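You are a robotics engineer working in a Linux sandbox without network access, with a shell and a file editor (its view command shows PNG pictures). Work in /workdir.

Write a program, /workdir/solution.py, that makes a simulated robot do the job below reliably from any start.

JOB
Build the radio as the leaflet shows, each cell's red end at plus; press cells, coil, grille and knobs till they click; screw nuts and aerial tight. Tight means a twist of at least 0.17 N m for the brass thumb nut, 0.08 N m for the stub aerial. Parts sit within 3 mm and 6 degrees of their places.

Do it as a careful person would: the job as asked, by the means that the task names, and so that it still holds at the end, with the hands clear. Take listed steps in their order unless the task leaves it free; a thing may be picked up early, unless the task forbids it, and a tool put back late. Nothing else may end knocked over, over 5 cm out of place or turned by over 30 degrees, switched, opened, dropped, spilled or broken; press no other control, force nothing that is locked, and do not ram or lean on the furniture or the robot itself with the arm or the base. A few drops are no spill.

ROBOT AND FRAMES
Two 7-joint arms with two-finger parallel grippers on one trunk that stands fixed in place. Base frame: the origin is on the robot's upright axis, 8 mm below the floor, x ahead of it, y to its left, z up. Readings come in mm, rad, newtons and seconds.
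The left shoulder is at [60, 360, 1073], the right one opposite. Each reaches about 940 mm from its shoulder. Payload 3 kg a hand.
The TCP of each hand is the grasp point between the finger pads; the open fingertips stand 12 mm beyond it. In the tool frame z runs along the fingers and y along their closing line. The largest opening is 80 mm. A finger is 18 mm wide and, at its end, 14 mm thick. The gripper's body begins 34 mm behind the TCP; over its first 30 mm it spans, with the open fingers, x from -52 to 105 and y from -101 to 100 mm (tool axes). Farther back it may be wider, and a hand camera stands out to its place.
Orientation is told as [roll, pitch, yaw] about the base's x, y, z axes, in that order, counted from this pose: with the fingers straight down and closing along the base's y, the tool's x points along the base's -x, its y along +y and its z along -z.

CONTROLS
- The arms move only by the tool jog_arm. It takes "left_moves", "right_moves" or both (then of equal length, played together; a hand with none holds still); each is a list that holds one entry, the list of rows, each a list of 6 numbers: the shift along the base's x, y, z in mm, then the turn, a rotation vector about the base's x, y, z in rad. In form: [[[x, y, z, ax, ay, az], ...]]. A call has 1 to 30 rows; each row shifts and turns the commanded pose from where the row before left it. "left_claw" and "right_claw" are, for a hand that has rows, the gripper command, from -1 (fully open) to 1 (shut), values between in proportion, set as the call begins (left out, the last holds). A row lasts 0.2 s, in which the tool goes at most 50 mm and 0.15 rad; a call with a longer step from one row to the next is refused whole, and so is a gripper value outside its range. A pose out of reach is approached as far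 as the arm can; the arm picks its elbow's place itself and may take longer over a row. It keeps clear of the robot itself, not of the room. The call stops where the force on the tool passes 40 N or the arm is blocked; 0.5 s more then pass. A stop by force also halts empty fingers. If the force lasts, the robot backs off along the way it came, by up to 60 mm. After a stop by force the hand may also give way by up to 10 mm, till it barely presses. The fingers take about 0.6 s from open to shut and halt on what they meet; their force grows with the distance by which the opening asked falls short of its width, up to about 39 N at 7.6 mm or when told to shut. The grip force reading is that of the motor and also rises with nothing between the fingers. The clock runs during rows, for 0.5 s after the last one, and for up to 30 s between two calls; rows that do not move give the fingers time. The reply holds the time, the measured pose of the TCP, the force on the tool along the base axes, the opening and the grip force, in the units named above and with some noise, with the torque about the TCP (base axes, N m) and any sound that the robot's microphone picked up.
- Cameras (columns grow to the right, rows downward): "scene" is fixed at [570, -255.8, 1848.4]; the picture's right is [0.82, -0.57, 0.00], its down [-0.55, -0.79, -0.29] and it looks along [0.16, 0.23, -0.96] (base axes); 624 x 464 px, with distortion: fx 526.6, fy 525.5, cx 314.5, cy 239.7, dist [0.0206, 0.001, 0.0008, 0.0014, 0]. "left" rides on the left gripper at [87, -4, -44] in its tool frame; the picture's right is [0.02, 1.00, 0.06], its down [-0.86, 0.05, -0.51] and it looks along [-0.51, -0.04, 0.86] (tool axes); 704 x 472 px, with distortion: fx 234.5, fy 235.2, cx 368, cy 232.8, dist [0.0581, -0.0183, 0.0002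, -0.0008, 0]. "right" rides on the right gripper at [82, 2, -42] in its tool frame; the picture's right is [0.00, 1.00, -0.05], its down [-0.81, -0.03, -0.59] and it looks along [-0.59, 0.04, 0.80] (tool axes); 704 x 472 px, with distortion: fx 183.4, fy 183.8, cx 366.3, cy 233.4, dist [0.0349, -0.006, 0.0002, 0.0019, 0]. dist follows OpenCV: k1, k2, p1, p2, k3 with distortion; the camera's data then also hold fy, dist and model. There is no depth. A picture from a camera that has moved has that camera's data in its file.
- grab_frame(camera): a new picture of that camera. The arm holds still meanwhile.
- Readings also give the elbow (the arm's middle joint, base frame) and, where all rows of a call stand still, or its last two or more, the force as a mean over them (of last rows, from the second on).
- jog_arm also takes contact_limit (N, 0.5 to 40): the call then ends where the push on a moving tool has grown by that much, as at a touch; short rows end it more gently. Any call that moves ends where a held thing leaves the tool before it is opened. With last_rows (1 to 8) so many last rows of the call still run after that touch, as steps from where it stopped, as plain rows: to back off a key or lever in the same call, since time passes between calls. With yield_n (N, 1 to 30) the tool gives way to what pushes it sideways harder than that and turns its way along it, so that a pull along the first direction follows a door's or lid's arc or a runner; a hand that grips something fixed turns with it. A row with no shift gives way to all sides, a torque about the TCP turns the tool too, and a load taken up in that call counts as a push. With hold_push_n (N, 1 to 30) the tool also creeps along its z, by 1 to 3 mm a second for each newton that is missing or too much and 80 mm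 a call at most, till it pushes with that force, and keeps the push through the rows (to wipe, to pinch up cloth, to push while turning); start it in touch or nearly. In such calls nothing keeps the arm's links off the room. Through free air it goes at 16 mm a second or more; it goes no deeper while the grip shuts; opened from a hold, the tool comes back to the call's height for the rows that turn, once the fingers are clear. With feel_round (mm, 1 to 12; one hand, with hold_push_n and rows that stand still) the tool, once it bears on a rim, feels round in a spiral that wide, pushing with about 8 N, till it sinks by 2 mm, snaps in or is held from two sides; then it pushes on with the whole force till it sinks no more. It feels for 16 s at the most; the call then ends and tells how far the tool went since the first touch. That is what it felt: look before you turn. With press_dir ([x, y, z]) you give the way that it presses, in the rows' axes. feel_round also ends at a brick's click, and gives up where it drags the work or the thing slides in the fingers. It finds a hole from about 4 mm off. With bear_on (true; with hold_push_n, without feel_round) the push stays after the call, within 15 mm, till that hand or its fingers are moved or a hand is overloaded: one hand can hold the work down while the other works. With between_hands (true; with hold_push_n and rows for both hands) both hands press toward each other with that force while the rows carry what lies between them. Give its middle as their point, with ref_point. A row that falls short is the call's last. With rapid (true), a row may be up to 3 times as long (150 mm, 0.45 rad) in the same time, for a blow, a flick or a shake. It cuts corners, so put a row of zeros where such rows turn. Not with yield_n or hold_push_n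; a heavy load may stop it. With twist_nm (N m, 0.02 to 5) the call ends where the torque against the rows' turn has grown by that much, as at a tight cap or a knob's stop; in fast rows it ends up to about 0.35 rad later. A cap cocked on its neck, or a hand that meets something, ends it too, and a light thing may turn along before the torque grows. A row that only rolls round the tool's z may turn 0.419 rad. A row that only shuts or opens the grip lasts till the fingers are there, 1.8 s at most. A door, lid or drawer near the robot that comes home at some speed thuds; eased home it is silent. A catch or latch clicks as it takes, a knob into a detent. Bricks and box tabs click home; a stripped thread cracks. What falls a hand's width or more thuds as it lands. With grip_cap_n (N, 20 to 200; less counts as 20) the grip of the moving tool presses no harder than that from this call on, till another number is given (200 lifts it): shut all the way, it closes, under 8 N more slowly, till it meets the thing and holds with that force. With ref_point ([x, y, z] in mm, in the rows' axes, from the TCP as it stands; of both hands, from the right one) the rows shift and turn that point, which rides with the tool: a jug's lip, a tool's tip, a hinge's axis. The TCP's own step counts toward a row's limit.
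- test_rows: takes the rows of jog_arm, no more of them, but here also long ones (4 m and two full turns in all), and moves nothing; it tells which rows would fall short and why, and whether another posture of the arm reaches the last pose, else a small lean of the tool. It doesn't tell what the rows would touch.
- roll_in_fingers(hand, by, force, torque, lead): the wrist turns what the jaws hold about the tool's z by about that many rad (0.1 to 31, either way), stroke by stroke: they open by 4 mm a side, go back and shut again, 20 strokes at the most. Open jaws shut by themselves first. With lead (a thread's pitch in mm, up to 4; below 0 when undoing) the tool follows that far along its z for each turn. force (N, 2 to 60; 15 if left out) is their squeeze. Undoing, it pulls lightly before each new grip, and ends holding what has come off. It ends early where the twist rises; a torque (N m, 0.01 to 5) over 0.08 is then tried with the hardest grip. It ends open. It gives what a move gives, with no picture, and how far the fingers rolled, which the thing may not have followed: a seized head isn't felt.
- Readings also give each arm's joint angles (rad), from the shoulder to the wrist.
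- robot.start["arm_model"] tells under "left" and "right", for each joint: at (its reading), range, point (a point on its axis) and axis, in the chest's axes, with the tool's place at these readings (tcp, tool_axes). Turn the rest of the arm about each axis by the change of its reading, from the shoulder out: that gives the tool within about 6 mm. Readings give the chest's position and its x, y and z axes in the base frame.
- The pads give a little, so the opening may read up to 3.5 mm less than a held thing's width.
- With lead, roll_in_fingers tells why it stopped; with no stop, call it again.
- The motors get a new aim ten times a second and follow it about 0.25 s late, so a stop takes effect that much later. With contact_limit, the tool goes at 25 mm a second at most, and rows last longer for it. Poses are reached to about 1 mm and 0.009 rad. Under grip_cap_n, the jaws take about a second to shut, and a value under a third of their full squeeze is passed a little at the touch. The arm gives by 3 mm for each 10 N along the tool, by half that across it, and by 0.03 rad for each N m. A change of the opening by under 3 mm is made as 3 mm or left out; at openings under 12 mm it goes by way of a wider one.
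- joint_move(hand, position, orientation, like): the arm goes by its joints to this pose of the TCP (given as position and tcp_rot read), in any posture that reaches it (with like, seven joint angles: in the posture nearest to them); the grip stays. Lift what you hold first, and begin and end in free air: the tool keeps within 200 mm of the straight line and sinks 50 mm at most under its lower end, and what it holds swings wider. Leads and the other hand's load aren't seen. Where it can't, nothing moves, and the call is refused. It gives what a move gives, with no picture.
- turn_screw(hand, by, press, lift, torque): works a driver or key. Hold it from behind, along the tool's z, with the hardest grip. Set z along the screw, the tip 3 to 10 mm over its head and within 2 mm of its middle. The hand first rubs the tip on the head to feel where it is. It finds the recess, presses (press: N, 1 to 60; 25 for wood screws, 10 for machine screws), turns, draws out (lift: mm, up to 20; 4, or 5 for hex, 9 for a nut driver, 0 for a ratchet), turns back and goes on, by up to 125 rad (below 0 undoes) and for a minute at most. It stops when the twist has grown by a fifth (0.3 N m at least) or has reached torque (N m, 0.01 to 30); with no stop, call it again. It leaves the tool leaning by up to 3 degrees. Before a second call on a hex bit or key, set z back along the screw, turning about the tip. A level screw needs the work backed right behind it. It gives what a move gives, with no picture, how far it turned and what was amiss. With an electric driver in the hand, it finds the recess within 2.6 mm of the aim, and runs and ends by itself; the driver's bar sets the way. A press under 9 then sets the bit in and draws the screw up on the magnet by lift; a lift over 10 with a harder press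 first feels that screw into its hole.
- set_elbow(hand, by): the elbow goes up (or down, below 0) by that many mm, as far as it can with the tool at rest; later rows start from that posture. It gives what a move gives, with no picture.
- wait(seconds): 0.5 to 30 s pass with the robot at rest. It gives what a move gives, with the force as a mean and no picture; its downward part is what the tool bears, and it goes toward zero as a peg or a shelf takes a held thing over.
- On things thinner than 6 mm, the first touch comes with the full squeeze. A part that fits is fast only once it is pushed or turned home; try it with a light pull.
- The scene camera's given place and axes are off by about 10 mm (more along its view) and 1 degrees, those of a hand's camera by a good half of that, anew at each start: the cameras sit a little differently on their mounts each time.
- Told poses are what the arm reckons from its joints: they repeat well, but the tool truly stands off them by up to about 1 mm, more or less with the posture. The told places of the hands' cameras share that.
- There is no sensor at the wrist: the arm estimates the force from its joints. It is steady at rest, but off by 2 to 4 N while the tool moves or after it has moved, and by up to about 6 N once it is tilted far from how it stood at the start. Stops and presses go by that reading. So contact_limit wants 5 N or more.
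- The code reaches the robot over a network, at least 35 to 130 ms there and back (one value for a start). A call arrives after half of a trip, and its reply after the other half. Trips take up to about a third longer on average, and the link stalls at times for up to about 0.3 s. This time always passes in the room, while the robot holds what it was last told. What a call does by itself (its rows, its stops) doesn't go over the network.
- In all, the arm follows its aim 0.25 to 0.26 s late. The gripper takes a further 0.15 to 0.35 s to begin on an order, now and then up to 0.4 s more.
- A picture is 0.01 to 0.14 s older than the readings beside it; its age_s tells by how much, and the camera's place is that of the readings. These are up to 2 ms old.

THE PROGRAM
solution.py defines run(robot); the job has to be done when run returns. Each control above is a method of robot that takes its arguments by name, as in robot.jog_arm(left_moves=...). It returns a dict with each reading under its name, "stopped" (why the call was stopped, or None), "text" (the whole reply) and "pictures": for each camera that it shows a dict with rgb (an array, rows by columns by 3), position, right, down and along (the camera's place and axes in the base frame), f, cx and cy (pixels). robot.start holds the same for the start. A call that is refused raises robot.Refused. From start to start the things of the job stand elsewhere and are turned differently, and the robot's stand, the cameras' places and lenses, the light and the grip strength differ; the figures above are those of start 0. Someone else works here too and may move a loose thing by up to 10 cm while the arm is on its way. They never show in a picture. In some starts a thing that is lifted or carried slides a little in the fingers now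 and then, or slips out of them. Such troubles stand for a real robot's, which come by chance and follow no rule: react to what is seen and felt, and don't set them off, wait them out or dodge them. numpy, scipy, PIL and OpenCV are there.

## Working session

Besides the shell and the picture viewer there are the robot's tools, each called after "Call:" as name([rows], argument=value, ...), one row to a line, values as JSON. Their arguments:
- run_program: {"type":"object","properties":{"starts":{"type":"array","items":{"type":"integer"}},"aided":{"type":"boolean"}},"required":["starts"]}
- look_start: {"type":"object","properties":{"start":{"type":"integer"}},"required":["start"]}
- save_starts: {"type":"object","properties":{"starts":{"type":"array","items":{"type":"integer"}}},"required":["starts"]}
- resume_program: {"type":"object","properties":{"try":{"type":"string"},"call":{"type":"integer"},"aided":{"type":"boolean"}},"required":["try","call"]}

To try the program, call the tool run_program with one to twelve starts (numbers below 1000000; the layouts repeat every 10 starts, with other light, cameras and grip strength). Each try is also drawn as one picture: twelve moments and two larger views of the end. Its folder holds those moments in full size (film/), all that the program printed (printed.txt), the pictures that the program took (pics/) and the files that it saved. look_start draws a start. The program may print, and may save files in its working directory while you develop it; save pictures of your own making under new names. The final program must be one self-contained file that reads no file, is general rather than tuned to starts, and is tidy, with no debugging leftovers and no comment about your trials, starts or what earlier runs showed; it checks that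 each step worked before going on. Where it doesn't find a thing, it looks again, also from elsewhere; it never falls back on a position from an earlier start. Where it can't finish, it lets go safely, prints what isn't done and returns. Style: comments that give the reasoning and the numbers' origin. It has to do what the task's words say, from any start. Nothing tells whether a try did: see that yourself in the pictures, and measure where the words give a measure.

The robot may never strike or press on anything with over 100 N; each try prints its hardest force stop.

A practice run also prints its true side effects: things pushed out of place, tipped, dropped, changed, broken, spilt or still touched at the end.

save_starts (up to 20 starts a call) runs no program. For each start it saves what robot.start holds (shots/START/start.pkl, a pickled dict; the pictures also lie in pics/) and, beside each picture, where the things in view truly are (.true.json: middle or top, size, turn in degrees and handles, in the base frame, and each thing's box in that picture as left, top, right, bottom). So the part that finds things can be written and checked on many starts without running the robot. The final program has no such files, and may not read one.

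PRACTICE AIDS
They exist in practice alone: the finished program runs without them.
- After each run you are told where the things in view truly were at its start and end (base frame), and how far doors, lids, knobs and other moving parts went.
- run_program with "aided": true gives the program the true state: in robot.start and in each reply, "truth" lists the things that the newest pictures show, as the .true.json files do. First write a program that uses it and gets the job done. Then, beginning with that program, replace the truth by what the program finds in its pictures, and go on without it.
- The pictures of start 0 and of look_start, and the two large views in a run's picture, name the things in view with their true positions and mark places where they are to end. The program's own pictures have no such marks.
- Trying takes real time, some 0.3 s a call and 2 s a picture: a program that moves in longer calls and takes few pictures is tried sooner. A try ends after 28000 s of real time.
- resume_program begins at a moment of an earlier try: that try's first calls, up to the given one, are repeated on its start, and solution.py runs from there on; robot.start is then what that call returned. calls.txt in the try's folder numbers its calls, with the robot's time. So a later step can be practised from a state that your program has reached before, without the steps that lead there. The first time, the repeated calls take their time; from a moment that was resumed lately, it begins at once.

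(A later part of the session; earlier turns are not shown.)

```bash
cd /workdir && cat src/p6_hands.py
```

```text
# ---------------------------------------------------------------- handling

PARKED = {hand: tool_pose((600, 600 * side, 980), 0) for hand, side in SIDE.items()}
OTHER = {"left": "right", "right": "left"}
ALL_ROUND = np.arange(24) * np.pi / 12
LENGTHWISE, CROSSWISE = (0, np.pi), (np.pi / 2, -np.pi / 2)
TIP = 12.0  # the fingertips stand this far beyond the TCP
PLAY = 12.0  # the fingers come down this much wider than the part
# How each part is held to be fitted: (the TCP in the part's frame, headings, the part's width).
# The heights keep the fingertips off the bench and the seat, and the hand's body, 34 mm behind
# the TCP, over the posts, the shafts and the aerial.
BOARD_GRIP = [((0, 0, 23), LENGTHWISE + CROSSWISE, 18)]
GRIPS = {
    "coil": [((0, 0, 6.5), LENGTHWISE, 15.3)],
    "cell": [((0, 0, 5.5), LENGTHWISE, 17.3)],
    "choke": [((x, 0, 26), LENGTHWISE, 24) for x in (-4, 4)] + [((0, 0, 26), CROSSWISE, 28)],
    "speaker": [((0, 0, 28), ALL_ROUND, 56)],
    "blue board": BOARD_GRIP,
    "green board": BOARD_GRIP,
    "front": [((0, 20, 42), LENGTHWISE, 24)],
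    "nut": [((0, 0, 15), ALL_ROUND, 25)],
    "grille": [((0, 0, 19), ALL_ROUND, 56)],
    "red knob": [((0, 0, 16), ALL_ROUND, 24)],
    "white knob": [((0, 0, 16), ALL_ROUND, 32)],
    "aerial": [((0, 0, 44), ALL_ROUND, 11.5)],
}
# Where a part can be pinched to move it, however it lies: (the point between the pads, headings, width).
BOARD_PINCH = [((0, 0, 17), LENGTHWISE + CROSSWISE, 18), ((0, 0, 35), ALL_ROUND, 6)]
PINCHES = {
    "coil": [((0, 0, 0), LENGTHWISE, 15.3), ((0, 0, 0), CROSSWISE, 52)],
    "cell": [((x, 0, 0), LENGTHWISE, 17.3) for x in range(-24, 25, 8)] + [((0, 0, 0), CROSSWISE, 65)],
    "choke": [way for side in (-7, 0, 7) for z in (6, 13, 19)
              for way in (((side, 0, z), LENGTHWISE, 24), ((0, side, z), CROSSWISE, 28))],
    "speaker": [((0, 0, 24), ALL_ROUND, 56), ((0, 0, 7), ALL_ROUND, 27)],
    "blue board": BOARD_PINCH,
    "green board": BOARD_PINCH,
    "front": [((0, 20, 38), LENGTHWISE, 24)],
    "nut": [((0, 0, z), ALL_ROUND, 25) for z in (8, 12)],
    "grille": [((0, 0, 10), ALL_ROUND, 56)],
    "red knob": [((0, 0, z), ALL_ROUND, 23.5) for z in (7, 13)],
    "white knob": [((0, 0, z), ALL_ROUND, 31.5) for z in (7, 13)],
    "aerial": [((0, 0, 34), ALL_ROUND, 11.5), ((0, 0, 52), ALL_ROUND, 11.5)],
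}
# Leaning outward by 0.8 rad, the fingers reach 90 mm further. Beyond 1 rad the wrist meets the bench.
STEEPEST = 1.01
HEAD_DOWN = 2.3  # tilted further than this, a part can't be stood up by leaning one hand
# Views of a place from all round: (turn from the arm's bearing, lean, mm back, mm up).
ALL_ROUND_VIEWS = ((0, 0.5, 60, 115), (1.3, -0.1, 0, 130), (-1.3, -0.1, 0, 130), (-2.7, -0.35, -10, 130))

# The camera's line of sight to what lies just under the fingers, in the tool frame.
SIGHT = [Solid(frame((19, 0, -6), (0, 2.3, 0)), (6, 6), 90, True, None, "")]

Grip = collections.namedtuple("Grip", "hand local width play", defaults=[PLAY])  # local: the tool in the part's frame


def grips_for(hand, ways, leans=(0,)):
    return [Grip(hand, tool_pose(point, heading, lean), width)
            for point, headings, width in ways for heading in headings for lean in leans]


def fitting_grips(kind):
    return [grip for hand in SIDE for grip in grips_for(hand, GRIPS[kind])]


@functools.cache
def hand_corners(opening):
    return np.vstack([apply(solid.pose, solid.rim(level, 12)[0]) for solid in whole_hand(opening) for level in (0, 1)])


def slide_of(kind):
    """How far a part may slide down between the fingers without leaving them."""
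    return max(14, OUTLINES[kind].height - 35)


def cheapest(options, cost):
    """The option of the least cost and that cost; None if all are infinite."""
    costs = [cost(option) for option in options]
    return (options[int(np.argmin(costs))], min(costs)) if min(costs, default=np.inf) < np.inf else (None, np.inf)


class Hands:
    """What the hands can do with a thing."""

    def __init__(self, robot):
        self.arms = Arms(robot)
        self.bench = Bench(self.arms)
        self.held = {hand: None for hand in SIDE}
        self.slipped = {hand: False for hand in SIDE}
        self.home = {}  # for each kind, where such a part last stood on the bench

    # ---- choosing poses

    def room(self, hand, tool, opening, cloud):
        """How far the hand stays from the cloud and, counted fivefold, from the bench."""
        over_bench = apply(tool, hand_corners(round(opening)))[:, 2].min() - self.bench.level
        room = clearance(whole_hand(opening), tool, cloud, min(12, 5 * over_bench)) if over_bench > 0 else 0
        if room > 0 and tool[2, 2] > -0.95:  # a leaning hand brings the wrist's housing down
            wrist = wrist_of(hand, tool)
            for middle in wrist + np.outer((-45, 0, 45), unit(np.cross(tool[:3, 2], wrist - tool[:3, 3]))):
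                room = min(room, length(cloud - middle).min(initial=middle[2] - self.bench.level) - WRIST_RADIUS)
        return room

    def cost(self, hand, tool, opening, cloud, stretch=EASY_STRETCH):
        """How awkward a pose is; infinite where it can't be taken."""
        room = self.room(hand, tool, opening, cloud) if in_reach(hand, tool, stretch) else 0
        if room < 0.1:
            return np.inf
        crowded = 10 - clearance(whole_hand(opening), tool, self.bench.clutter, 10)
        return (12 / (room + 0.5) + 0.3 * crowded + max(0, stretch_of(hand, tool) - 690) / 8
                + 0.1 * twist_of(hand, tool) ** 2)

    def taking_cost(self, grip, pose, cloud, stretch=EASY_STRETCH):
        cost = self.cost(grip.hand, pose @ grip.local, min(grip.width + grip.play, 80), cloud, stretch)
        return cost + 0.8 * (cost < np.inf and clearance(SIGHT, pose @ grip.local, cloud, 1) < 0)

    # ---- getting about

    def go(self, hand, *goals, **options):
        stop = self.arms.move(hand, *goals, **options)
        if stop and "left the tool" in stop:
            self.slipped[hand] = True
        if stop:
            raise Trouble(f"the {hand} arm was stopped: {stop}")

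    def is_clear(self, hand, tool, cloud):
        """Whether the hand and its load may pass here. The arm lags, and a load may slide down."""
        load = self.held[hand]
        if self.room(hand, tool, self.arms.opening(hand), cloud) < 10:
            return False
        return not load or all(clearance(load.solids, pose, cloud, 14) >= 14 and
                               heights_of(load.kind, pose).min() > self.bench.level + 14
                               for pose in (raised(tool @ load.local, -slid) for slid in {0, slide_of(load.kind) - 14}))

    def travel(self, hand, goal):
        """Goes to goal over everything, and no higher than that takes, so that a slip does little harm."""
        self.park(OTHER[hand], goal)
        arms, cloud = self.arms, np.vstack([self.bench.cloud(self.held[hand]), self.bench.clutter])
        start = arms.aim[hand]
        if length(goal[:2, 3] - start[:2, 3]) < 6 and length(turn_between(start, goal)) < 0.1:
            return self.go(hand, goal)
        path, heights = [start] + path_between(hand, start, goal, 12, 0.1), []
        for pose in path:
            lift = next((lift for lift in range(0, 200, 8) if self.is_clear(hand, raised(pose, lift), cloud)), 200)
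            heights.append(pose[2, 3] + lift)
        # Rising begins and sinking ends 36 mm wide of what is in the way, at a slope of 1 at most.
        steps = np.abs(np.arange(len(path))[:, None] - np.arange(len(path)))
        lifts = np.array(heights) - [pose[2, 3] for pose in path]
        heights = np.where(lifts > 0, heights - 12 * np.maximum(steps - 3, 0), 0).max(1)
        path = [within_reach(hand, raised(pose, max(0, height - pose[2, 3])), FULL_STRETCH)
                for pose, height in zip(path, heights)]
        for leg in (path[:1], path[2:-1:2] + path[-1:], [goal]):
            if length(leg[-1][:3, 3] - arms.aim[hand][:3, 3]) > 0.5 or len(leg) > 1:
                self.go(hand, *leg, swing=0.145)

    def park(self, hand, unless=None):
        """Takes the hand out of the way; with unless, only if the other isn't on its way to park."""
        if unless is not PARKED[OTHER[hand]] and length(self.arms.aim[hand][:3, 3] - PARKED[hand][:3, 3]) > 20:
            self.travel(hand, PARKED[hand])

    def look_from(self, hand, tool):
        self.travel(hand, within_reach(hand, tool))
        return self.bench.look(hand)

    def look_round(self, hand, place, higher=0):
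        views = []
        for turn, lean, back, up in ALL_ROUND_VIEWS:
            heading = bearing(hand, place) + SIDE[hand] * turn
            tool = within_reach(hand, tool_pose(apply(flat(*place, heading), (-back, 0, up + higher)), heading, lean))
            while clearance(whole_hand(80), tool, self.bench.clutter) < 15:
                tool = frame((-10, 0, 10)) @ tool
            views.append(self.look_from(hand, tool))
        return views

    def find_at(self, kind, place):
        """Looks from all round for a part that lies near this place at any tilt. Returns whether it does."""
        bench = self.bench
        views = self.look_round(min(SIDE, key=lambda hand: length(place - SHOULDER[hand])), place, 25)
        pose, quality = bench.best_tumbled(views, kind, tumbled_poses(views, kind, place, 90, 24))
        if quality > SURE:
            thing = Thing(kind, pose)
            if not bench.is_tumbled(thing):
                thing.put(flat(*pose[:3, 3], yaw_of(pose)))
            bench.things.append(thing)
        return quality > SURE

    def lower(self, hand, depth, step=1.5):
        """Goes straight down by depth or till it touches. Returns whether it touched."""
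        stop = self.arms.move(hand, raised(self.arms.aim[hand], -depth), step=step, contact_limit=6)
        if stop and "the force on the tool" not in stop:
            raise Trouble(f"the {hand} arm was stopped: {stop}")
        return bool(stop)

    def push(self, hand, force, rows=6, **options):
        """Presses straight down with this force for a few still rows."""
        return self.arms.jog(hand, [self.arms.aim[hand]] * rows, hold_push_n=force, press_dir=[0, 0, -1], **options)

    # ---- taking and leaving

    def approach(self, thing, grip):
        """Measures the thing from close by, ending with the fingers just over it."""
        arms, bench, hand = self.arms, self.bench, grip.hand
        tips = apply(thing.pose @ grip.local, hand_corners(round(grip.width)))[:, 2].min()
        over = 25 if thing.outline.radius > 100 else max(20, heights_of(thing.kind, thing.pose).max() - tips + 8)
        views = []
        for height, reach in ((over + 70, 6), (over, 2)):
            self.travel(hand, within_reach(hand, withdrawn(thing.pose @ grip.local, height), FULL_STRETCH))
            if abs(arms.opening(hand) - min(grip.width + 30, 80)) > 4:
                arms.set_opening(hand, grip.width + 30)
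            view, skin = bench.look(hand), apply(thing.pose, skin_of(thing.kind))
            # A picture in which the radio or the fingers hide most of the thing tells nothing.
            if view.sees(skin, thing).sum() > 0.4 * view.in_picture(skin)[1].sum():
                views.append(view)
                if not bench.refit([view], thing, reach):
                    self.lose(thing)
        bench.refit(views, thing, 0)
        bench.check_side(views, thing)

    def lose(self, thing):
        if thing.kind != "back":
            self.bench.strike_off(thing)
        raise Trouble(f"the {thing.kind} isn't where it was")

    def pinch(self, thing, grip):
        """Brings the fingers down round the thing and shuts them."""
        arms, hand = self.arms, grip.hand
        self.approach(thing, grip)
        goal = thing.pose @ grip.local
        arms.set_opening(hand, grip.width + grip.play)
        self.go(hand, within_reach(hand, withdrawn(goal, arms.aim[hand][2, 3] - goal[2, 3]), FULL_STRETCH))
        # A touch within 3.5 mm of the goal is the bench, whose height is known to about 1 mm.
        if arms.move(hand, goal, step=4, contact_limit=7) and arms.pose(hand)[2, 3] > goal[2, 3] + 3.5:
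            raise Trouble(f"the fingers met something on the way down to the {thing.kind}")
        arms.settle(hand, raised(goal, max(0, arms.aim[hand][2, 3] - goal[2, 3])), 0.7)
        self.shut(thing, grip)

    def shut(self, thing, grip):
        held = self.arms.set_opening(grip.hand, 0)
        # The pads give, so the opening reads up to 3.5 mm less than the width.
        if not max(grip.width - 4, 1) < held < grip.width + 2:
            self.arms.set_opening(grip.hand, max(grip.width, held) + grip.play)
            raise Trouble(f"the fingers shut to {held} mm on the {thing.kind}")

    def take(self, thing, grip):
        self.pinch(thing, grip)
        if not self.bench.is_tumbled(thing):
            self.home[thing.kind] = thing.pose
        self.carry(thing, grip)

    def carry(self, thing, grip):
        """Notes that the thing rides on the hand, whose fingers have brought it to their middle and square to them."""
        local = inv(grip.local)
        local[[0, 2], 3] = (inv(self.arms.pose(grip.hand)) @ thing.pose)[[0, 2], 3]
        thing.local, thing.carrier = local, functools.partial(self.arms.pose, grip.hand)
        self.held[grip.hand], self.slipped[grip.hand] = thing, False

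    def has_slipped(self, hand):
        """Whether the thing was felt to leave the fingers, or they have shut on nothing."""
        return self.slipped[hand] or self.arms.opening(hand) < 2

    def check_hold(self, hand, view):
        """Measures how the thing sits in the fingers, where it may have slid down."""
        thing, level = self.held[hand], flat(*view.tool[:3, 3], heading_of(view.tool))
        if self.has_slipped(hand):
            raise Trouble(f"the {thing.kind} has slipped out of the fingers")
        # (mm slid, ranges, spreads): it sits as taken, has slid, or has slid and swung; a tall part can slide far.
        accounts = [(0, (), (0.4, 0.3, 0.4, 0.01, 0.002, 0.005)),
                    (5, (1.5, 0, 7), (0.5, 0.3, 5, 0.01, 0.002, 0.01)),
                    (4, (4, 0, 7, 0, 0, 0.25), (4, 0.5, 5, 0.02, 0.01, 0.2))]
        accounts += [(22, (1.5, 0, 12), accounts[1][2])] * (slide_of(thing.kind) > 14)
        fits = [fit_model([view], thing.solids, raised(thing.pose, -slid), ranges, spreads, thing, level)
                for slid, ranges, spreads in accounts]
        # The simplest account of the picture wins unless another fits clearly better.
        pose, _ = fits[int(np.argmax([support - 0.04 * min(i, 2) for i, (_, support) in enumerate(fits)]))]
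        thing.put(pose, thing.carrier)

    def release(self, hand, play, carrier=None):
        thing, pose = self.held[hand], self.held[hand].pose
        self.arms.set_opening(hand, self.arms.opening(hand) + play)
        self.held[hand] = None
        thing.put(pose, carrier)

    def leaving(self, kind, grip, upright):
        """The pose nearest to this upright one that the grip can leave a part in, at most 3 mm over the bench."""
        wanted = upright @ grip.local
        for lean in np.linspace(np.clip(lean_of(wanted), -STEEPEST, STEEPEST), 0, 15):
            tool = tool_pose(wanted[:3, 3], heading_of(wanted), lean)
            pose = tool @ inv(grip.local)
            foot = heights_of(kind, pose).min()
            drop = max(0, foot + 1.5 - apply(tool, hand_corners(round(grip.width)))[:, 2].min())
            if drop < 3:
                break
        return raised(pose, self.bench.level - foot + drop)

    def set_down(self, hand, pose):
        """Stands the held thing on the bench."""
        thing, arms = self.held[hand], self.arms

        def goal():
            grip = Grip(hand, inv(thing.local), arms.opening(hand))
            return self.leaving(thing.kind, grip, pose) @ grip.local

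        self.travel(hand, raised(goal(), slide_of(thing.kind) + 2))
        self.check_hold(hand, self.bench.look(hand))
        self.go(hand, raised(goal(), 8))
        self.lower(hand, 10, 2)
        self.release(hand, PLAY)
        tipped = tilt_of(thing.pose) > 0.1
        thing.put(flat(*thing.place[:2], self.bench.level + REST.get(thing.kind, 0), yaw_of(thing.pose)))
        self.go(hand, within_reach(hand, raised(arms.aim[hand], thing.outline.height + 10), FULL_STRETCH), step=20)
        if tipped:  # it has still had to fall onto its foot, or onto its side
            self.bench.strike_off(thing)
            self.find_at(thing.kind, self.bench.last_seen[thing.kind])

    def put_back(self, hand):
        """Stands the held thing where it was taken from, or on a free spot."""
        thing = self.held[hand]
        pose = self.resting_place(thing, Grip(hand, inv(thing.local), self.arms.opening(hand)), fitting_grips(thing.kind))
        if pose is None:
            raise Trouble(f"there is no room to put the {thing.kind} down")
        self.set_down(hand, pose)

    def turn_over(self, thing, grip):
        """Passes a thing that was taken foot up to the other hand, which stands it on its foot."""
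        arms, giver, taker = self.arms, grip.hand, OTHER[grip.hand]
        # The hands meet nearly level, so high that their bodies clear the tallest part.
        place = np.array([660, 0, self.bench.level + 200])
        upright = tool_pose(place, SIDE[taker] * np.pi / 2)
        facing = frame(place, (1.35 * SIDE[giver], 0, 0)) @ FINGERS_DOWN
        # Of the taker's grips, this one sets the two pairs of fingers crosswise.
        way = max(grips_for(taker, GRIPS[thing.kind]),
                  key=lambda way: (facing @ inv(way.local) @ grip.local)[:3, 1] @ upright[:3, 1])
        self.travel(giver, upright)
        self.check_hold(giver, self.bench.look(giver))
        arms.set_opening(taker, way.width + 16)
        try:
            self.go(giver, facing @ inv(way.local) @ inv(thing.local))
            self.go(taker, thing.pose @ way.local @ frame(-45 * UP))
            view = self.bench.look(taker)
            view.others.append((giver, gripper(round(arms.opening(giver))), arms.pose(giver)))
            pose, quality = examine_tumbled([view], thing.kind, thing.pose, 2, thing)
            if quality < STILL_THERE:
                raise Trouble(f"the {taker} hand doesn't see the {thing.kind} in the other")
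            goal = frame(np.clip(pose[:3, 3] - thing.place, -2, 2)) @ thing.pose @ way.local
            self.go(taker, goal, step=4, contact_limit=8)
            arms.settle(taker, goal, 0.7)
            self.shut(thing, way)
            self.release(giver, 16)
            self.carry(thing, way)
        finally:
            empty = giver if self.held[taker] else taker
            arms.move(empty, arms.aim[empty] @ frame(-50 * UP), PARKED[empty])
            self.go(OTHER[empty], tool_pose(place, heading_of(arms.aim[OTHER[empty]])))
        self.put_back(taker)

    # ---- making room

    def handling_grips(self, thing):
        """Grips by which a thing can be moved and stood upright, or more nearly so; the best first."""
        kind, cloud, options, found = thing.kind, self.bench.cloud(), [], []
        head_down = tilt_of(thing.pose) > HEAD_DOWN
        for point, headings, width in PINCHES[kind]:
            for pinch in grips_for(None, [(point, headings, width)], np.arange(-31, 32) * 0.1):
                tool = thing.pose @ pinch.local
                lean, slope = lean_of(tool), abs(tool[2, 1])
                # A round part always offers a level closing line.
                if abs(lean) > STEEPEST or slope > (0.2 if len(headings) > 4 else 0.6):
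                    continue
                # The hand should stand about along the part's upright: from its top, or from its foot if that is up.
                askew = abs(wrap(lean_of(pinch.local) + np.pi * head_down) + 0.2)
                cost = (2 * abs(lean) + 3 * slope + 6 * max(0, askew - (0.2 if head_down else 0.7))
                        + length(point - thing.outline.middle) / 15 + (abs(width - GRIPS[kind][0][2]) > 5))
                hands = [hand for hand in SIDE if in_reach(hand, raised(tool, 10), FULL_STRETCH + 4)]
                # Rising keeps the tips off the ground; 2 mm short of the tips, the pads still hold.
                for rise, aside in itertools.product((3, 7, 10), (0, -5, 5)):
                    local = inv(thing.pose) @ raised(tool, rise) @ frame((aside, 0, 0))
                    if abs(apply(inv(local), point)[0]) < 7.5:
                        options += [(cost + 0.025 * rise ** 2 + 0.3 * abs(aside) + 1.5 * (play < PLAY),
                                     Grip(hand, local, width, play)) for hand in hands for play in (PLAY, 4)]
        near, enough = cloud[length(cloud - apply(thing.pose, thing.outline.middle)) < 60], collections.Counter()
        for cost, grip in sorted(options, key=lambda option: option[0]):
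            if enough[grip.hand] < 25 and clearance(
                    gripper(round(grip.width + grip.play)), thing.pose @ grip.local, near, 1) > 0:
                cost += 0.5 * self.taking_cost(grip, thing.pose, cloud, FULL_STRETCH)
                if cost < np.inf:
                    tilt = 0 if head_down else tilt_of(self.leaving(kind, grip, np.eye(4)))
                    found.append((cost + 8 * tilt, grip))
                    enough[grip.hand] += 1 if tilt < 0.4 else 0.1
        return [grip for _, grip in sorted(found, key=lambda option: option[0])]

    def free_spots(self, thing, keep_out):
        """Places for the thing on the bare bench, the near and roomy ones first."""
        spots = np.array([(x, y, self.bench.level + REST.get(thing.kind, 0))
                          for x in range(480, 860, 15) for y in range(-420, 421, 15)])
        taken = [(other.kind, other.pose) for other in self.bench.things if other is not thing] + list(keep_out)
        room = np.min([gap(kind, pose, spots) for kind, pose in taken] + [self.bench.bare_round(spots)], 0)
        room -= length(thing.outline.size) if not thing.outline.is_round else thing.outline.size[0]
        order = np.argsort(length(spots - thing.place) - 8 * np.minimum(room, 35))
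        return spots[order][room[order] > 12]

    def shift(self, thing, later, keep_out=()):
        """Moves a thing to where it can be taken by one of the later grips."""
        grips = self.handling_grips(thing)
        if grips and tilt_of(thing.pose) > HEAD_DOWN:
            self.take(thing, grips[0])
            return self.turn_over(thing, grips[0])
        best = [[grip for grip in grips if grip.hand == hand][:2] for hand in SIDE]
        for grip in [grip for grip in grips if any(grip is other for other in sum(best, []))]:
            pose = self.resting_place(thing, grip, later, keep_out)
            if pose is not None:
                self.take(thing, grip)
                return self.set_down(grip.hand, pose)
        raise Trouble(f"there is no way to move the {thing.kind}")

    def resting_place(self, thing, grip, later, keep_out=()):
        """A pose on the bench that this grip can leave the thing in, and one of the later grips take it from."""
        cloud, hands = self.bench.cloud(thing), {way.hand for way in later}
        spots = [spot for spot in self.free_spots(thing, keep_out)
                 if any(in_reach(hand, tool_pose(spot, 0), EASY_STRETCH - 12) for hand in hands)
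                 and stretch_of(grip.hand, tool_pose(spot, 0)) < EASY_STRETCH + 60 * abs(lean_of(grip.local))]
        yaw = heading_of(thing.pose @ grip.local) - heading_of(grip.local)
        poses = [flat(*spot, yaw + turn) for spot in spots[:60] for turn in (0, 0.8, -0.8, 1.6, -1.6)]
        if self.bench.is_tumbled(thing) and thing.kind in self.home and not keep_out:
            poses.insert(0, self.home[thing.kind])
        for pose in poses:
            left = self.leaving(thing.kind, grip, pose)
            if (clearance(thing.solids, left, cloud) > 3 and self.taking_cost(grip._replace(play=PLAY), left, cloud) < 5
                    and any(self.taking_cost(way, pose, cloud) < 3.5 for way in later[::1 + len(later) // 12])):
                return pose
        return None
```

```bash
cd /workdir && cat src/p7_job.py src/p8_build.py
```

```text
# ---------------------------------------------------------------- setting up the bench

# (place, lean) for the left hand; the right mirrors it.
OVERVIEW = (((600, 285, 970), -0.25), ((770, 270, 980), 0), ((620, 40, 1000), 0))
# What one overview doesn't show is looked for from other places: (shift, heading).
OTHER_PLACES = (((0, 0, 0), 0.0), ((-30, -70, -50), 0.5), ((30, 60, -60), -0.5))
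LID = RIM + FACE + 0.6  # the front shell's face over the back shell's underside
# The leaflet's steps: the part and its seat in the back shell; the heights over that seat, felt
# by touch, at which it first meets its guides and at which it rests in them; what makes it fast.
Step = collections.namedtuple("Step", "kind seat entry rests finish")
STEPS = (
    [Step("coil", flat(*COIL_AT, 19.6), 10, 1.5, "press")]
    + [Step("cell", flat(CELL_X, y, 20.7), 13, 6.6, "press") for y in CELL_ROWS]
    + [Step("choke", flat(*CHOKE_AT, 4.3), 7, 0, None), Step("speaker", flat(*SPEAKER_AT, 12), 5, 0, None)]
    + [Step(kind, flat(*SHAFTS[kind], 7.5), 8, 0, None) for kind in ("green board", "blue board")]
    + [Step("front", flat(0, 0, RIM + 0.6), 42, 0, None)]
    + [Step("nut", flat(*post, LID + 0.3), 13, 7, "screw") for post in POSTS]
    + [Step("grille", flat(*SPEAKER_AT, LID - 2.5), 4, 1.2, "press")]
    + [Step(knob, flat(*SHAFTS[board], LID + 1.5), 13, 1.2, "press")
       for knob, board in (("red knob", "blue board"), ("white knob", "green board"))]
    + [Step("aerial", flat(*AERIAL_AT, LID + 2), 8, 3, "screw")]
)
# The fingers pinch the back shell's wall at one of these places to draw it along.
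WALL_GRIPS = ([((x, y, 20.5), LENGTHWISE, 3.6) for x in (-70, -40, -10, 20, 45, 75) for y in (-68.2, 68.2)]
              + [((x, 0, 20.5), CROSSWISE, 3.6) for x in (-118.2, 118.2)])


def seat_turns(kind):
    """The turns about its upright that leave a part as it was."""
    return ALL_ROUND if OUTLINES[kind].is_round else LENGTHWISE if kind in ("coil", "choke") else (0,)


def between(start, end, count):
    """Level poses from start to end."""
    turn = wrap(yaw_of(end) - yaw_of(start))
    return [flat(*(start[:3, 3] + share * (end[:3, 3] - start[:3, 3])), yaw_of(start) + share * turn)
            for share in np.linspace(0, 1, count)]


class Workshop(Hands):
    """Finds the kit and brings the two shells within reach."""

    def __init__(self, robot):
        super().__init__(robot)
        self.todo = list(STEPS)

    @property
    def back(self):
        return self.bench.things[0]

    @property
    def cover(self):
        """The shell by which the radio shows."""
        return next((thing for thing in self.bench.things if thing.kind == "front" and thing.fitted), self.back)

    def on_radio(self):
        return self.back.pose

    # ---- getting to know the bench

    def overview(self, round_):
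        shift, heading = OTHER_PLACES[round_ % len(OTHER_PLACES)]
        return {hand: [self.look_from(hand, tool_pose(np.add(place, shift) * (1, side, 1), heading * side, lean))
                       for place, lean in OVERVIEW] for hand, side in SIDE.items()}

    def survey(self, round_):
        """Finds the back shell, calibrates both cameras on it, and then finds the other parts."""
        bench, views = self.bench, self.overview(round_)
        for hand in SIDE:
            bench.learn_colour(views[hand])
        every = views["left"] + views["right"]
        shells = dict.fromkeys(SIDE, self.find_shell(every, "back", 0))
        for hand in ("right", "left"):
            shells[hand], close = self.learn_lens(hand, views[hand][-1], shells["right"])
        # The arms' readings differ by about 1 mm; the shell gives them a common frame.
        middle = (shells["left"][:3, 3] + shells["right"][:3, 3]) / 2
        if length(shells["left"][:3, 3] - middle) > 3:
            raise Trouble("the two hands see the back shell in different places")
        shell = flat(*middle, yaw_of(shells["left"]))
        self.todo = [self.towards_plus(step, close, shells["left"]) for step in self.todo]
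        for hand in SIDE:
            self.arms.rebase(hand, shells[hand][:3, 3] - middle, views[hand])
        bench.level, bench.things = middle[2], [Thing("back", shell)]
        bench.review(every)
        bench.map_ground(every)
        if bench.missing():
            self.take_stock(1)

    def find_shell(self, views, kind, height):
        """The pose of a shell that stands this high over the bench."""
        poses = Ground(views, *WORK_AREA, self.bench.level + height, 8).likely_poses(kind, 1)
        if not poses:
            raise Trouble(f"the {kind} shell isn't to be seen")
        return poses[0]

    def learn_lens(self, hand, overview, shell):
        """Calibrates a hand's camera on the back shell. Returns the shell's pose and the views."""
        views, lens = [overview] + self.look_round(hand, shell[:3, 3]), self.arms.lenses[hand]
        for _ in range(3):
            mount, shell, support = calibrate(views, shell)
            lens.mount = lens.mount @ mount
        if support < 0.6:  # a true fit finds about 0.8 of the edges
            lens.mount = np.eye(4)
            raise Trouble(f"the {hand} camera's pictures of the back shell don't agree")
        return shell, views

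    @staticmethod
    def towards_plus(step, views, shell):
        """Turns a cell's seat so that its red end lies at the label's plus, which stands on red."""
        if step.kind != "cell":
            return step
        field = np.array([(x, y, FLOOR - step.seat[2, 3]) for x in range(3, 15) for y in range(-6, 7)])
        seats = [step.seat @ flat(0, 0, 0, turn) for turn in LENGTHWISE]
        reds = [sum(shows(view.paints_at(apply(shell @ seat, field)), "red").sum() for view in views)
                for seat in seats]
        return step._replace(seat=seats[int(np.argmax(reds))])

    def take_stock(self, round_):
        """Looks over the whole bench again, after something wasn't as expected."""
        bench, views = self.bench, sum(self.overview(round_).values(), [])
        if "front" not in bench.missing():  # else it may have fallen onto the radio and hide it
            self.find_radio(views)
        # From afar, a part on its side can pass for an upright one, so each find is looked at closely.
        finds = bench.review(views)
        for thing in finds:
            bench.things.remove(thing)
        for kind in bench.missing():
            places = [np.r_[thing.place[:2], bench.level] for thing in finds if thing.kind == kind]
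            places += [bench.last_seen.pop(kind)] if kind in bench.last_seen else []
            if not any(self.find_at(kind, place) for place in places):
                any(self.find_at(kind, place) for place in bench.stray_patches(views, kind, 2))
        bench.map_ground(views)

    def find_radio(self, views):
        try:
            self.measure_radio(views, 6)
        except Trouble:
            cover = self.cover
            pose = self.find_shell(views, cover.kind, cover.place[2] - self.bench.level)
            # Nobody turns it half round, so of its two ways the one nearer the last is taken.
            yaw = yaw_of(cover.pose) + wrap(yaw_of(pose) - yaw_of(cover.pose), np.pi)
            self.back.put(flat(*pose[:2, 3], self.back.place[2], yaw))
            self.measure_radio(views, 12)

    def measure_radio(self, views, reach):
        """Measures where the radio stands, by whichever shell is on top."""
        cover = self.cover
        pose, support = fit_model(self.bench.furnish(views), cover.solids, cover.pose, (reach, reach, 0, reach / 150),
                                  (reach, reach, 0.5, reach / 150), cover)
        if support < 0.45:
            raise Trouble("the radio isn't where it was")
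        self.back.put(pose @ inv(cover.pose) @ self.back.pose)

    # ---- bringing the shells within reach

    def in_the_way(self, shell, goal):
        """The loose things that the shell would sweep on its way to goal."""
        sweep = between(shell.pose, goal, 6)[1:]
        loose = [thing for thing in self.bench.things if thing is not shell and not thing.carrier]
        return [thing for thing in loose if length(thing.place - goal[:3, 3]) < 500 and
                min(gap(shell.kind, pose, footprint(thing.kind, thing.pose)).min() for pose in sweep) <
                min(12, gap(shell.kind, shell.pose, footprint(thing.kind, thing.pose)).min() - 1)]

    def clear_the_way(self, shell, goals, cost, grips):
        """Picks the best goal for a shell and moves small parts out of its way.

        Returns the goal and the best of grips(goal) to draw the shell there.
        """
        def total(goal):
            if cost(goal) == np.inf or self.bench.bare_round(footprint(shell.kind, goal)).min() < 10:
                return np.inf
            things = self.in_the_way(shell, goal)
            return (cost(goal) + length(goal[:3, 3] - shell.place) / 150
                    + sum(np.inf if thing.outline.radius > 100 else 1.5 for thing in things))

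        totals = [total(goal) for goal in goals]
        for goal in [goals[i] for i in np.argsort(totals) if totals[i] < np.inf]:
            if np.array_equal(goal, shell.pose):
                return goal, None
            things = self.in_the_way(shell, goal)
            grip = self.sliding_grip(shell, goal, grips(goal), things)
            if grip:
                # The hand needs its way free as well; a speaker's outline is about as wide as the fingers.
                sweep = [entry for pose in between(shell.pose, goal, 6)
                         for entry in ((shell.kind, pose), ("speaker", pose @ grip.local))]
                for thing in things:
                    self.shift(thing, self.serving_grips(thing, goal if shell is self.back else self.back.pose), sweep)
                grip = self.sliding_grip(shell, goal, grips(goal), [])
            if grip:
                return goal, grip
        raise Trouble(f"the {shell.kind} shell can't be drawn within reach")

    def serving_grips(self, thing, radio):
        """The grips that reach the next place of such a part, with the radio at this pose."""
        seat = next(step.seat for step in self.todo if step.kind == thing.kind)
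        seats, grips = [radio @ seat @ flat(0, 0, 0, turn) for turn in seat_turns(thing.kind)], fitting_grips(thing.kind)
        return [grip for grip in grips if any(in_reach(grip.hand, seat @ grip.local) for seat in seats)] or grips

    def reach_cost(self, radio, spare=10):
        """Counts the places that only the hand on the far side from their part reaches, with some mm to spare."""
        cost = 0
        for step in self.todo:
            tool = tool_pose(apply(radio @ step.seat, GRIPS[step.kind][0][0]), 0)
            hands = [hand for hand in SIDE if stretch_of(hand, tool) < EASY_STRETCH - spare]
            parts = self.bench.loose(step.kind)
            served = any(stretch_of(hand, tool_pose(part.place, 0)) < EASY_STRETCH or part.place[1] * SIDE[hand] > 0
                         for hand in hands for part in parts) or not parts
            cost += np.inf if not hands or step.kind == "front" and not served else 0 if served else 1.5
        return cost

    def place_radio(self):
        """Draws the back shell to where the hands reach all its places with the fingers down."""
        back = self.back
        square = yaw_of(back.pose) - wrap(yaw_of(back.pose) - np.pi / 2, np.pi)
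        goals = [back.pose] + [flat(x, y, back.place[2], yaw) for x in range(590, 730, 12)
                               for y in range(-90, 91, 15) for yaw in (yaw_of(back.pose), square)]
        grips = [grip for hand in SIDE for grip in grips_for(hand, WALL_GRIPS)]
        goal, grip = self.clear_the_way(back, goals, self.reach_cost, lambda _: grips)
        if grip:
            self.pinch(back, grip)
            start, tool = back.pose, self.arms.aim[grip.hand]
            self.go(grip.hand, goal @ inv(start) @ tool, step=10, swing=0.05)
            back.put(goal)
            self.arms.set_opening(grip.hand, PLAY)
            self.go(grip.hand, raised(self.arms.aim[grip.hand], 60))
            self.measure_radio([self.bench.look(grip.hand)], 8)

    def sliding_grip(self, shell, goal, grips, gone):
        """The grip that suits the whole way. Drawn from beside its middle, a shell would swing round."""
        riding = [thing for thing in self.bench.things if thing.fitted and shell is self.back]
        cloud, others = self.bench.cloud(*gone), self.bench.cloud(shell, *riding, *gone)
        way = goal[:3, 3] - shell.place

        def cost(grip):
            lever = abs(np.cross(way, (shell.pose @ grip.local)[:3, 3] - shell.place)[2]) / (length(way) + 10)
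            return lever / 12 + self.taking_cost(grip, shell.pose, cloud, FULL_STRETCH) + sum(
                self.taking_cost(grip, pose, others, FULL_STRETCH) for pose in between(shell.pose, goal, 4)[1:])

        return cheapest(grips, cost)[0]

    def draw_front(self, front, later):
        """Draws the front shell to where one of the later grips reaches it, with the fingertips on its face."""
        def grips(goal):
            # The fingertips bear 30 mm ahead of the middle, so that the shell trails straight.
            ahead = 30 * unit(inv(front.pose)[:3, :3] @ (goal[:3, 3] - front.place))
            ways = [((ahead[0], min(ahead[1], -15), FACE + TIP + 8), ALL_ROUND, 40)]
            return [grip for hand in SIDE for grip in grips_for(hand, ways, (0, 0.3, -0.3, -0.55, -0.8))]

        def cost(goal):
            return 0 if any(in_reach(grip.hand, goal @ grip.local, EASY_STRETCH - 14) for grip in later) else np.inf

        goals = [frame((x, y, 0)) @ front.pose for x in range(-265, 1, 15) for y in range(-90, 151, 20)]
        goal, grip = self.clear_the_way(front, goals, cost, grips)
        hand, arms = grip.hand, self.arms
        self.approach(front, grip)
        self.go(hand, front.pose @ grip.local)
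        if not self.lower(hand, 14):
            raise Trouble("the fingertips found no front shell under them")
        start = arms.aim[hand]
        self.go(hand, frame(goal[:3, 3] - front.place) @ start, step=8, hold_push_n=6, press_dir=[0, 0, -1])
        front.put(frame(np.r_[arms.pose(hand)[:2, 3] - start[:2, 3], 0]) @ front.pose)
        self.go(hand, raised(arms.aim[hand], 90))
        if not self.bench.refit([self.bench.look(hand)], front, 20):
            self.lose(front)


# ---------------------------------------------------------------- building

# A part that doesn't go in is lifted and tried again a little aside, since rubbing it round
# would drag the light radio along. The tightest holes leave about 0.7 mm of play.
ASIDE = [np.zeros(3)] * 2 + [radius * np.array([np.cos(angle), np.sin(angle), 0])
                             for radius in (0.9, 1.8) for angle in np.arange(5) * 0.8 * np.pi + radius]
PITCH = 1.0  # of both threads
# What counts as tight (N m), and the twist asked for: well over that, as the arm only estimates it.
TWISTS = {"nut": (0.17, 0.3), "aerial": (0.08, 0.13)}
ATTEMPTS = 7


class Builder(Workshop):
    """Builds the radio, step by step."""

    # ---- taking up a part

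    def seating(self, step, grip, cloud):
        """The best of the part's equal poses in its seat for this grip, and its cost."""
        lift = 0 if step.finish == "screw" else step.rests
        return cheapest([step.seat @ flat(0, 0, 0, turn) for turn in seat_turns(step.kind)], lambda seat: self.cost(
            grip.hand, raised(self.back.pose @ seat @ grip.local, lift), grip.width + 2, cloud))

    def plan(self, step, thing):
        """The best grip that serves both to take and to fit the part, its cost, and all that serve to fit it."""
        cloud, options = self.bench.cloud(thing), []
        for hand in SIDE:
            grips = grips_for(hand, GRIPS[step.kind])
            # A round part can be seated with any heading, whichever it was taken with.
            seats = [self.seating(step, grip, cloud)[1] for grip in (grips[:1] if thing.outline.is_round else grips)]
            options += [(grip, cost) for grip, cost in zip(grips, itertools.cycle(seats)) if cost < np.inf]
        best, cost = cheapest(options, lambda option: option[1] + self.taking_cost(option[0], thing.pose, cloud))
        # A part with hardly room for the fingers beside it is better moved first.
        return best[0] if best and cost - best[1] < 8 else None, cost, [grip for grip, _ in options]

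    def choose(self, step):
        """A part for this step and a grip, after bringing the part to where it can be taken."""
        for _ in range(6):
            parts = self.bench.loose(step.kind)
            if not parts:
                raise Trouble(f"the {step.kind} isn't to be seen")
            # Whatever has fallen is stood on the bench first, since it may lie in the way.
            fallen = [thing for thing in self.bench.things[1:] if not thing.fitted and self.bench.is_tumbled(thing)]
            if fallen:
                self.shift(fallen[0], self.serving_grips(fallen[0], self.back.pose))
                continue
            thing, grip, _, later = min(((thing, *self.plan(step, thing)) for thing in parts), key=lambda plan: plan[2])
            if grip:
                return thing, grip
            if not later or step.kind == "front" and self.reach_cost(self.back.pose, 0) == np.inf:
                self.place_radio()
            elif step.kind == "front":
                self.draw_front(thing, later)
            else:
                self.shift(thing, later)
        raise Trouble(f"the {step.kind} can't be taken where it lies")

    def check_inside(self, hand):
        """Before the radio is shut, checks that the parts that merely lie in it are still in their places."""
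        views = [self.look_from(hand, tool_pose(self.back.place + UP * 150, bearing(hand, self.back.place) + turn))
                 for turn in (-0.7, 0.7)]
        self.measure_radio(views, 5)
        for thing in [thing for thing in self.bench.things if thing.fitted and not thing.fitted.finish]:
            seat = thing.local
            if not self.measure_seated(views, thing, seat, 0) or self.height_over(thing, seat) > 2.5:
                self.todo.insert(0, thing.fitted)
                self.lose(thing)
            thing.local = seat

    def already_in(self, step):
        """A part that rests in this step's guides, as after a slip right over them, and a grip for it."""
        for thing, turn in itertools.product(self.bench.loose(step.kind), seat_turns(step.kind)):
            off = inv(self.back.pose @ step.seat @ flat(0, 0, 0, turn)) @ thing.pose
            askew = tilt_of(off) if thing.outline.is_round else length(turn_between(np.eye(4), off))
            # So far down a stud, a part is on the thread however it looks, and can't be lifted off.
            slack = 3 if step.finish == "screw" else 1
            if length(off[:2, 3]) < 2 * slack and off[2, 3] < step.rests + 2 and askew < 0.07 * slack:
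                seat = step.seat @ flat(0, 0, 0, turn)
                pose, cloud = raised(self.back.pose @ seat, max(0, off[2, 3])), self.bench.cloud(thing)
                grip, _ = cheapest(fitting_grips(step.kind),
                                   lambda grip: self.cost(grip.hand, pose @ grip.local, grip.width, cloud))
                if not grip:
                    raise Trouble(f"no hand reaches the {step.kind} in its place")
                thing.put(pose, self.on_radio)
                return thing, grip, seat
        return None

    # ---- putting it in

    def height_over(self, thing, seat):
        return thing.place[2] - (self.back.pose @ seat)[2, 3]

    def insert(self, step, thing, hand, seat):
        """Lowers the held part until it rests in its guides."""
        arms = self.arms
        for aside in ASIDE:
            self.travel(hand, raised(self.back.pose @ seat @ inv(thing.local), step.entry + slide_of(step.kind)))
            view = self.bench.look(hand)
            self.check_hold(hand, view)
            if step.kind != "front":  # that hides the radio, which was measured just before
                self.measure_radio([view], 4)
            goal = frame(aside + UP * (step.entry + 2.5)) @ self.back.pose @ seat @ inv(thing.local)
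            self.go(hand, goal, step=6)
            arms.settle(hand, goal)
            self.lower(hand, step.entry - step.rests + 4)
            self.push(hand, 6)
            if step.finish == "screw":
                # Turned back a little under a push, a thread's mouth settles onto the stud.
                turns = [arms.aim[hand] @ frame(turn=(0, 0, -angle)) for angle in (0.13, 0.26, 0.39, 0.26, 0.13, 0, 0, 0)]
                arms.jog(hand, turns, hold_push_n=9, press_dir=[0, 0, -1])
            # Heights are known to about 1 mm, and a part that has missed its guides stands 4 mm higher.
            if self.height_over(thing, seat) < step.rests + 2.3 and not self.has_slipped(hand):
                return
            self.go(hand, raised(arms.aim[hand], step.entry + 6 - min(self.height_over(thing, seat), step.entry)), step=6)
        raise Trouble(f"the {step.kind} doesn't go into its place")

    def press(self, thing, hand):
        """Presses the part with the shut fingertips, ever harder, until it is heard to snap home."""
        arms, top = self.arms, thing.outline.middle[2] + thing.outline.height / 2
        above = tool_pose(thing.place + UP * (top + TIP + 6), heading_of(arms.aim[hand]))
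        self.go(hand, raised(arms.aim[hand], above[2, 3] - arms.aim[hand][2, 3]), above, step=10)
        if not arms.snaps:
            arms.set_opening(hand, 0)
            self.lower(hand, 20)
        # Push fits take 5 to about 25 N. The force reading may be 4 N off, so the last steps go on
        # past the control's 30 N by the arm's give, about 2.5 N each.
        for force in (12, 18, 24, 30, None, None):
            if not arms.snaps and force:
                self.push(hand, force, rows=8)
            elif not arms.snaps:
                self.push(hand, 30, rows=3)
                arms.jog(hand, [raised(arms.aim[hand], -3)] * 3)
        if not arms.snaps:
            raise Trouble(f"the {thing.kind} doesn't click")

    def screw(self, thing, hand, seat, grip):
        """Turns the part down its thread until it is tight."""
        arms, (tight, twist) = self.arms, TWISTS[thing.kind]
        heading, before = heading_of(arms.aim[hand]), self.height_over(thing, seat)
        self.held[hand] = None
        thing.put(thing.pose, self.on_radio)
        # Under a light squeeze the pads slide round the thin aerial before the twist is felt, so it grows each time.
        for squeeze in range(22, 60, 5):
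            # The hand follows the pitch blindly, so it is given no more turns than leave the fingertips free.
            turns = np.clip(self.height_over(thing, seat) / PITCH + 1, 1.5, 3)
            stop = arms.roll(hand, by=float(2 * np.pi * turns), lead=PITCH, force=squeeze, torque=twist)
            self.go(hand, tool_pose(arms.aim[hand][:3, 3], heading))
            view = self.bench.look(hand)
            self.measure_radio([view], 3)
            if not self.measure_seated([view], thing, seat, max(0, self.height_over(thing, seat) - turns * PITCH / 2)):
                self.lose(thing)
            height = self.height_over(thing, seat)
            reached = re.search(r"at about ([\d.]+) N m", stop)
            if height < 2 and ("torque asked" in stop or reached and float(reached[1]) > 1.3 * tight):
                return
            if height > 2 and height > before - 0.7:
                raise Trouble(f"the {thing.kind} doesn't run down its thread")
            before = height
            goal = tool_pose(thing.place + UP * grip.local[2, 3], heading)
            self.go(hand, goal)
            arms.settle(hand, goal)
        raise Trouble(f"the {thing.kind} doesn't get tight")

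    def measure_seated(self, views, thing, seat, height):
        """Measures how high a part stands in its seat, beginning at height. Returns whether it is there."""
        tip = 1e-6 if thing.outline.is_round else 0.01
        pose, support = fit_model(views, thing.solids, raised(self.back.pose @ seat, height), (0, 0, 4),
                                  (0.5, 0.5, 4, tip), thing)
        if support > 0.35:
            thing.put(pose, self.on_radio)
        return support > 0.35

    def bring(self, step):
        """Takes a part for this step and lowers it into its guides."""
        thing, grip = self.choose(step)
        if step.kind == "front":
            self.check_inside(grip.hand)
        seat, _ = self.seating(step, grip, self.bench.cloud(thing))
        if seat is None:
            raise Trouble(f"the hand doesn't reach the place of the {step.kind}")
        self.take(thing, grip)
        self.arms.snaps = 0
        self.insert(step, thing, grip.hand, seat)
        if step.finish != "screw":
            self.release(grip.hand, 4 if step.kind == "cell" else 6, self.on_radio)  # the cells lie close together
        return thing, grip, seat

    def fit(self, step):
        found = self.already_in(step)
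        thing, grip, seat = found or self.bring(step)
        hand = grip.hand
        if found:
            (self.take if step.finish == "screw" else self.approach)(thing, grip)
        if step.finish == "screw":
            self.screw(thing, hand, seat, grip)
        elif step.finish == "press":
            self.press(thing, hand)
        self.go(hand, within_reach(hand, raised(self.arms.aim[hand], 65), FULL_STRETCH))
        if not step.finish and (not self.measure_seated([self.bench.look(hand)], thing, seat, 0)
                                or self.height_over(thing, seat) > 2.5):
            self.lose(thing)
        thing.put(self.back.pose @ seat, self.on_radio)
        thing.fitted, self.arms.snaps = step, 0

    # ---- the whole job

    def let_go(self):
        """Puts down what the hands hold and lifts them clear."""
        for hand in SIDE:
            if self.held[hand] and not self.has_slipped(hand):
                with contextlib.suppress(Trouble):
                    self.put_back(hand)
            thing = self.held[hand]
            if thing:
                if not self.has_slipped(hand):  # it is left on whatever lies under it
                    depth = heights_of(thing.kind, thing.pose).min() - self.bench.level + 2
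                    self.arms.move(hand, raised(self.arms.aim[hand], -depth), step=4, contact_limit=6)
                self.release(hand, PLAY)
                # The hand runs on by some 45 mm before a slip is noticed.
                self.bench.strike_off(thing, 45 * unit(self.home.get(thing.kind, thing.pose)[:3, 3] - thing.place))
            if self.arms.aim[hand][2, 3] < self.bench.level + 130:
                if self.arms.state[hand + "_grip_force"] > 10:
                    self.arms.set_opening(hand, self.arms.opening(hand) + 6)
                lift = self.bench.level + 130 - self.arms.aim[hand][2, 3]
                self.arms.move(hand, within_reach(hand, raised(self.arms.aim[hand], lift), FULL_STRETCH), step=20)

    def attempt(self, action):
        """Tries an action several times, clearing up and looking again in between."""
        for round_ in range(ATTEMPTS):
            try:
                if round_:
                    self.let_go()
                if round_ and self.bench.things:
                    self.take_stock(round_ - 1)
                return action(round_)
            except (Trouble, self.arms.robot.Refused) as trouble:
                print(f"Trying again: {trouble}.")
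        raise Trouble("no attempt worked")

    def build(self):
        self.attempt(self.survey)
        self.attempt(lambda _: self.place_radio())
        while self.todo:
            self.attempt(lambda _: self.fit(self.todo[0]))
            self.todo.pop(0)


def run(robot):
    builder = Builder(robot)
    for part in (builder.build, builder.let_go, lambda: [builder.park(hand) for hand in SIDE]):
        try:
            part()
        except (Trouble, robot.Refused) as trouble:
            print(f"Given up: {trouble}.")
    print("Not fitted: " + ", ".join(step.kind for step in builder.todo) if builder.todo else "The radio is built.")
```

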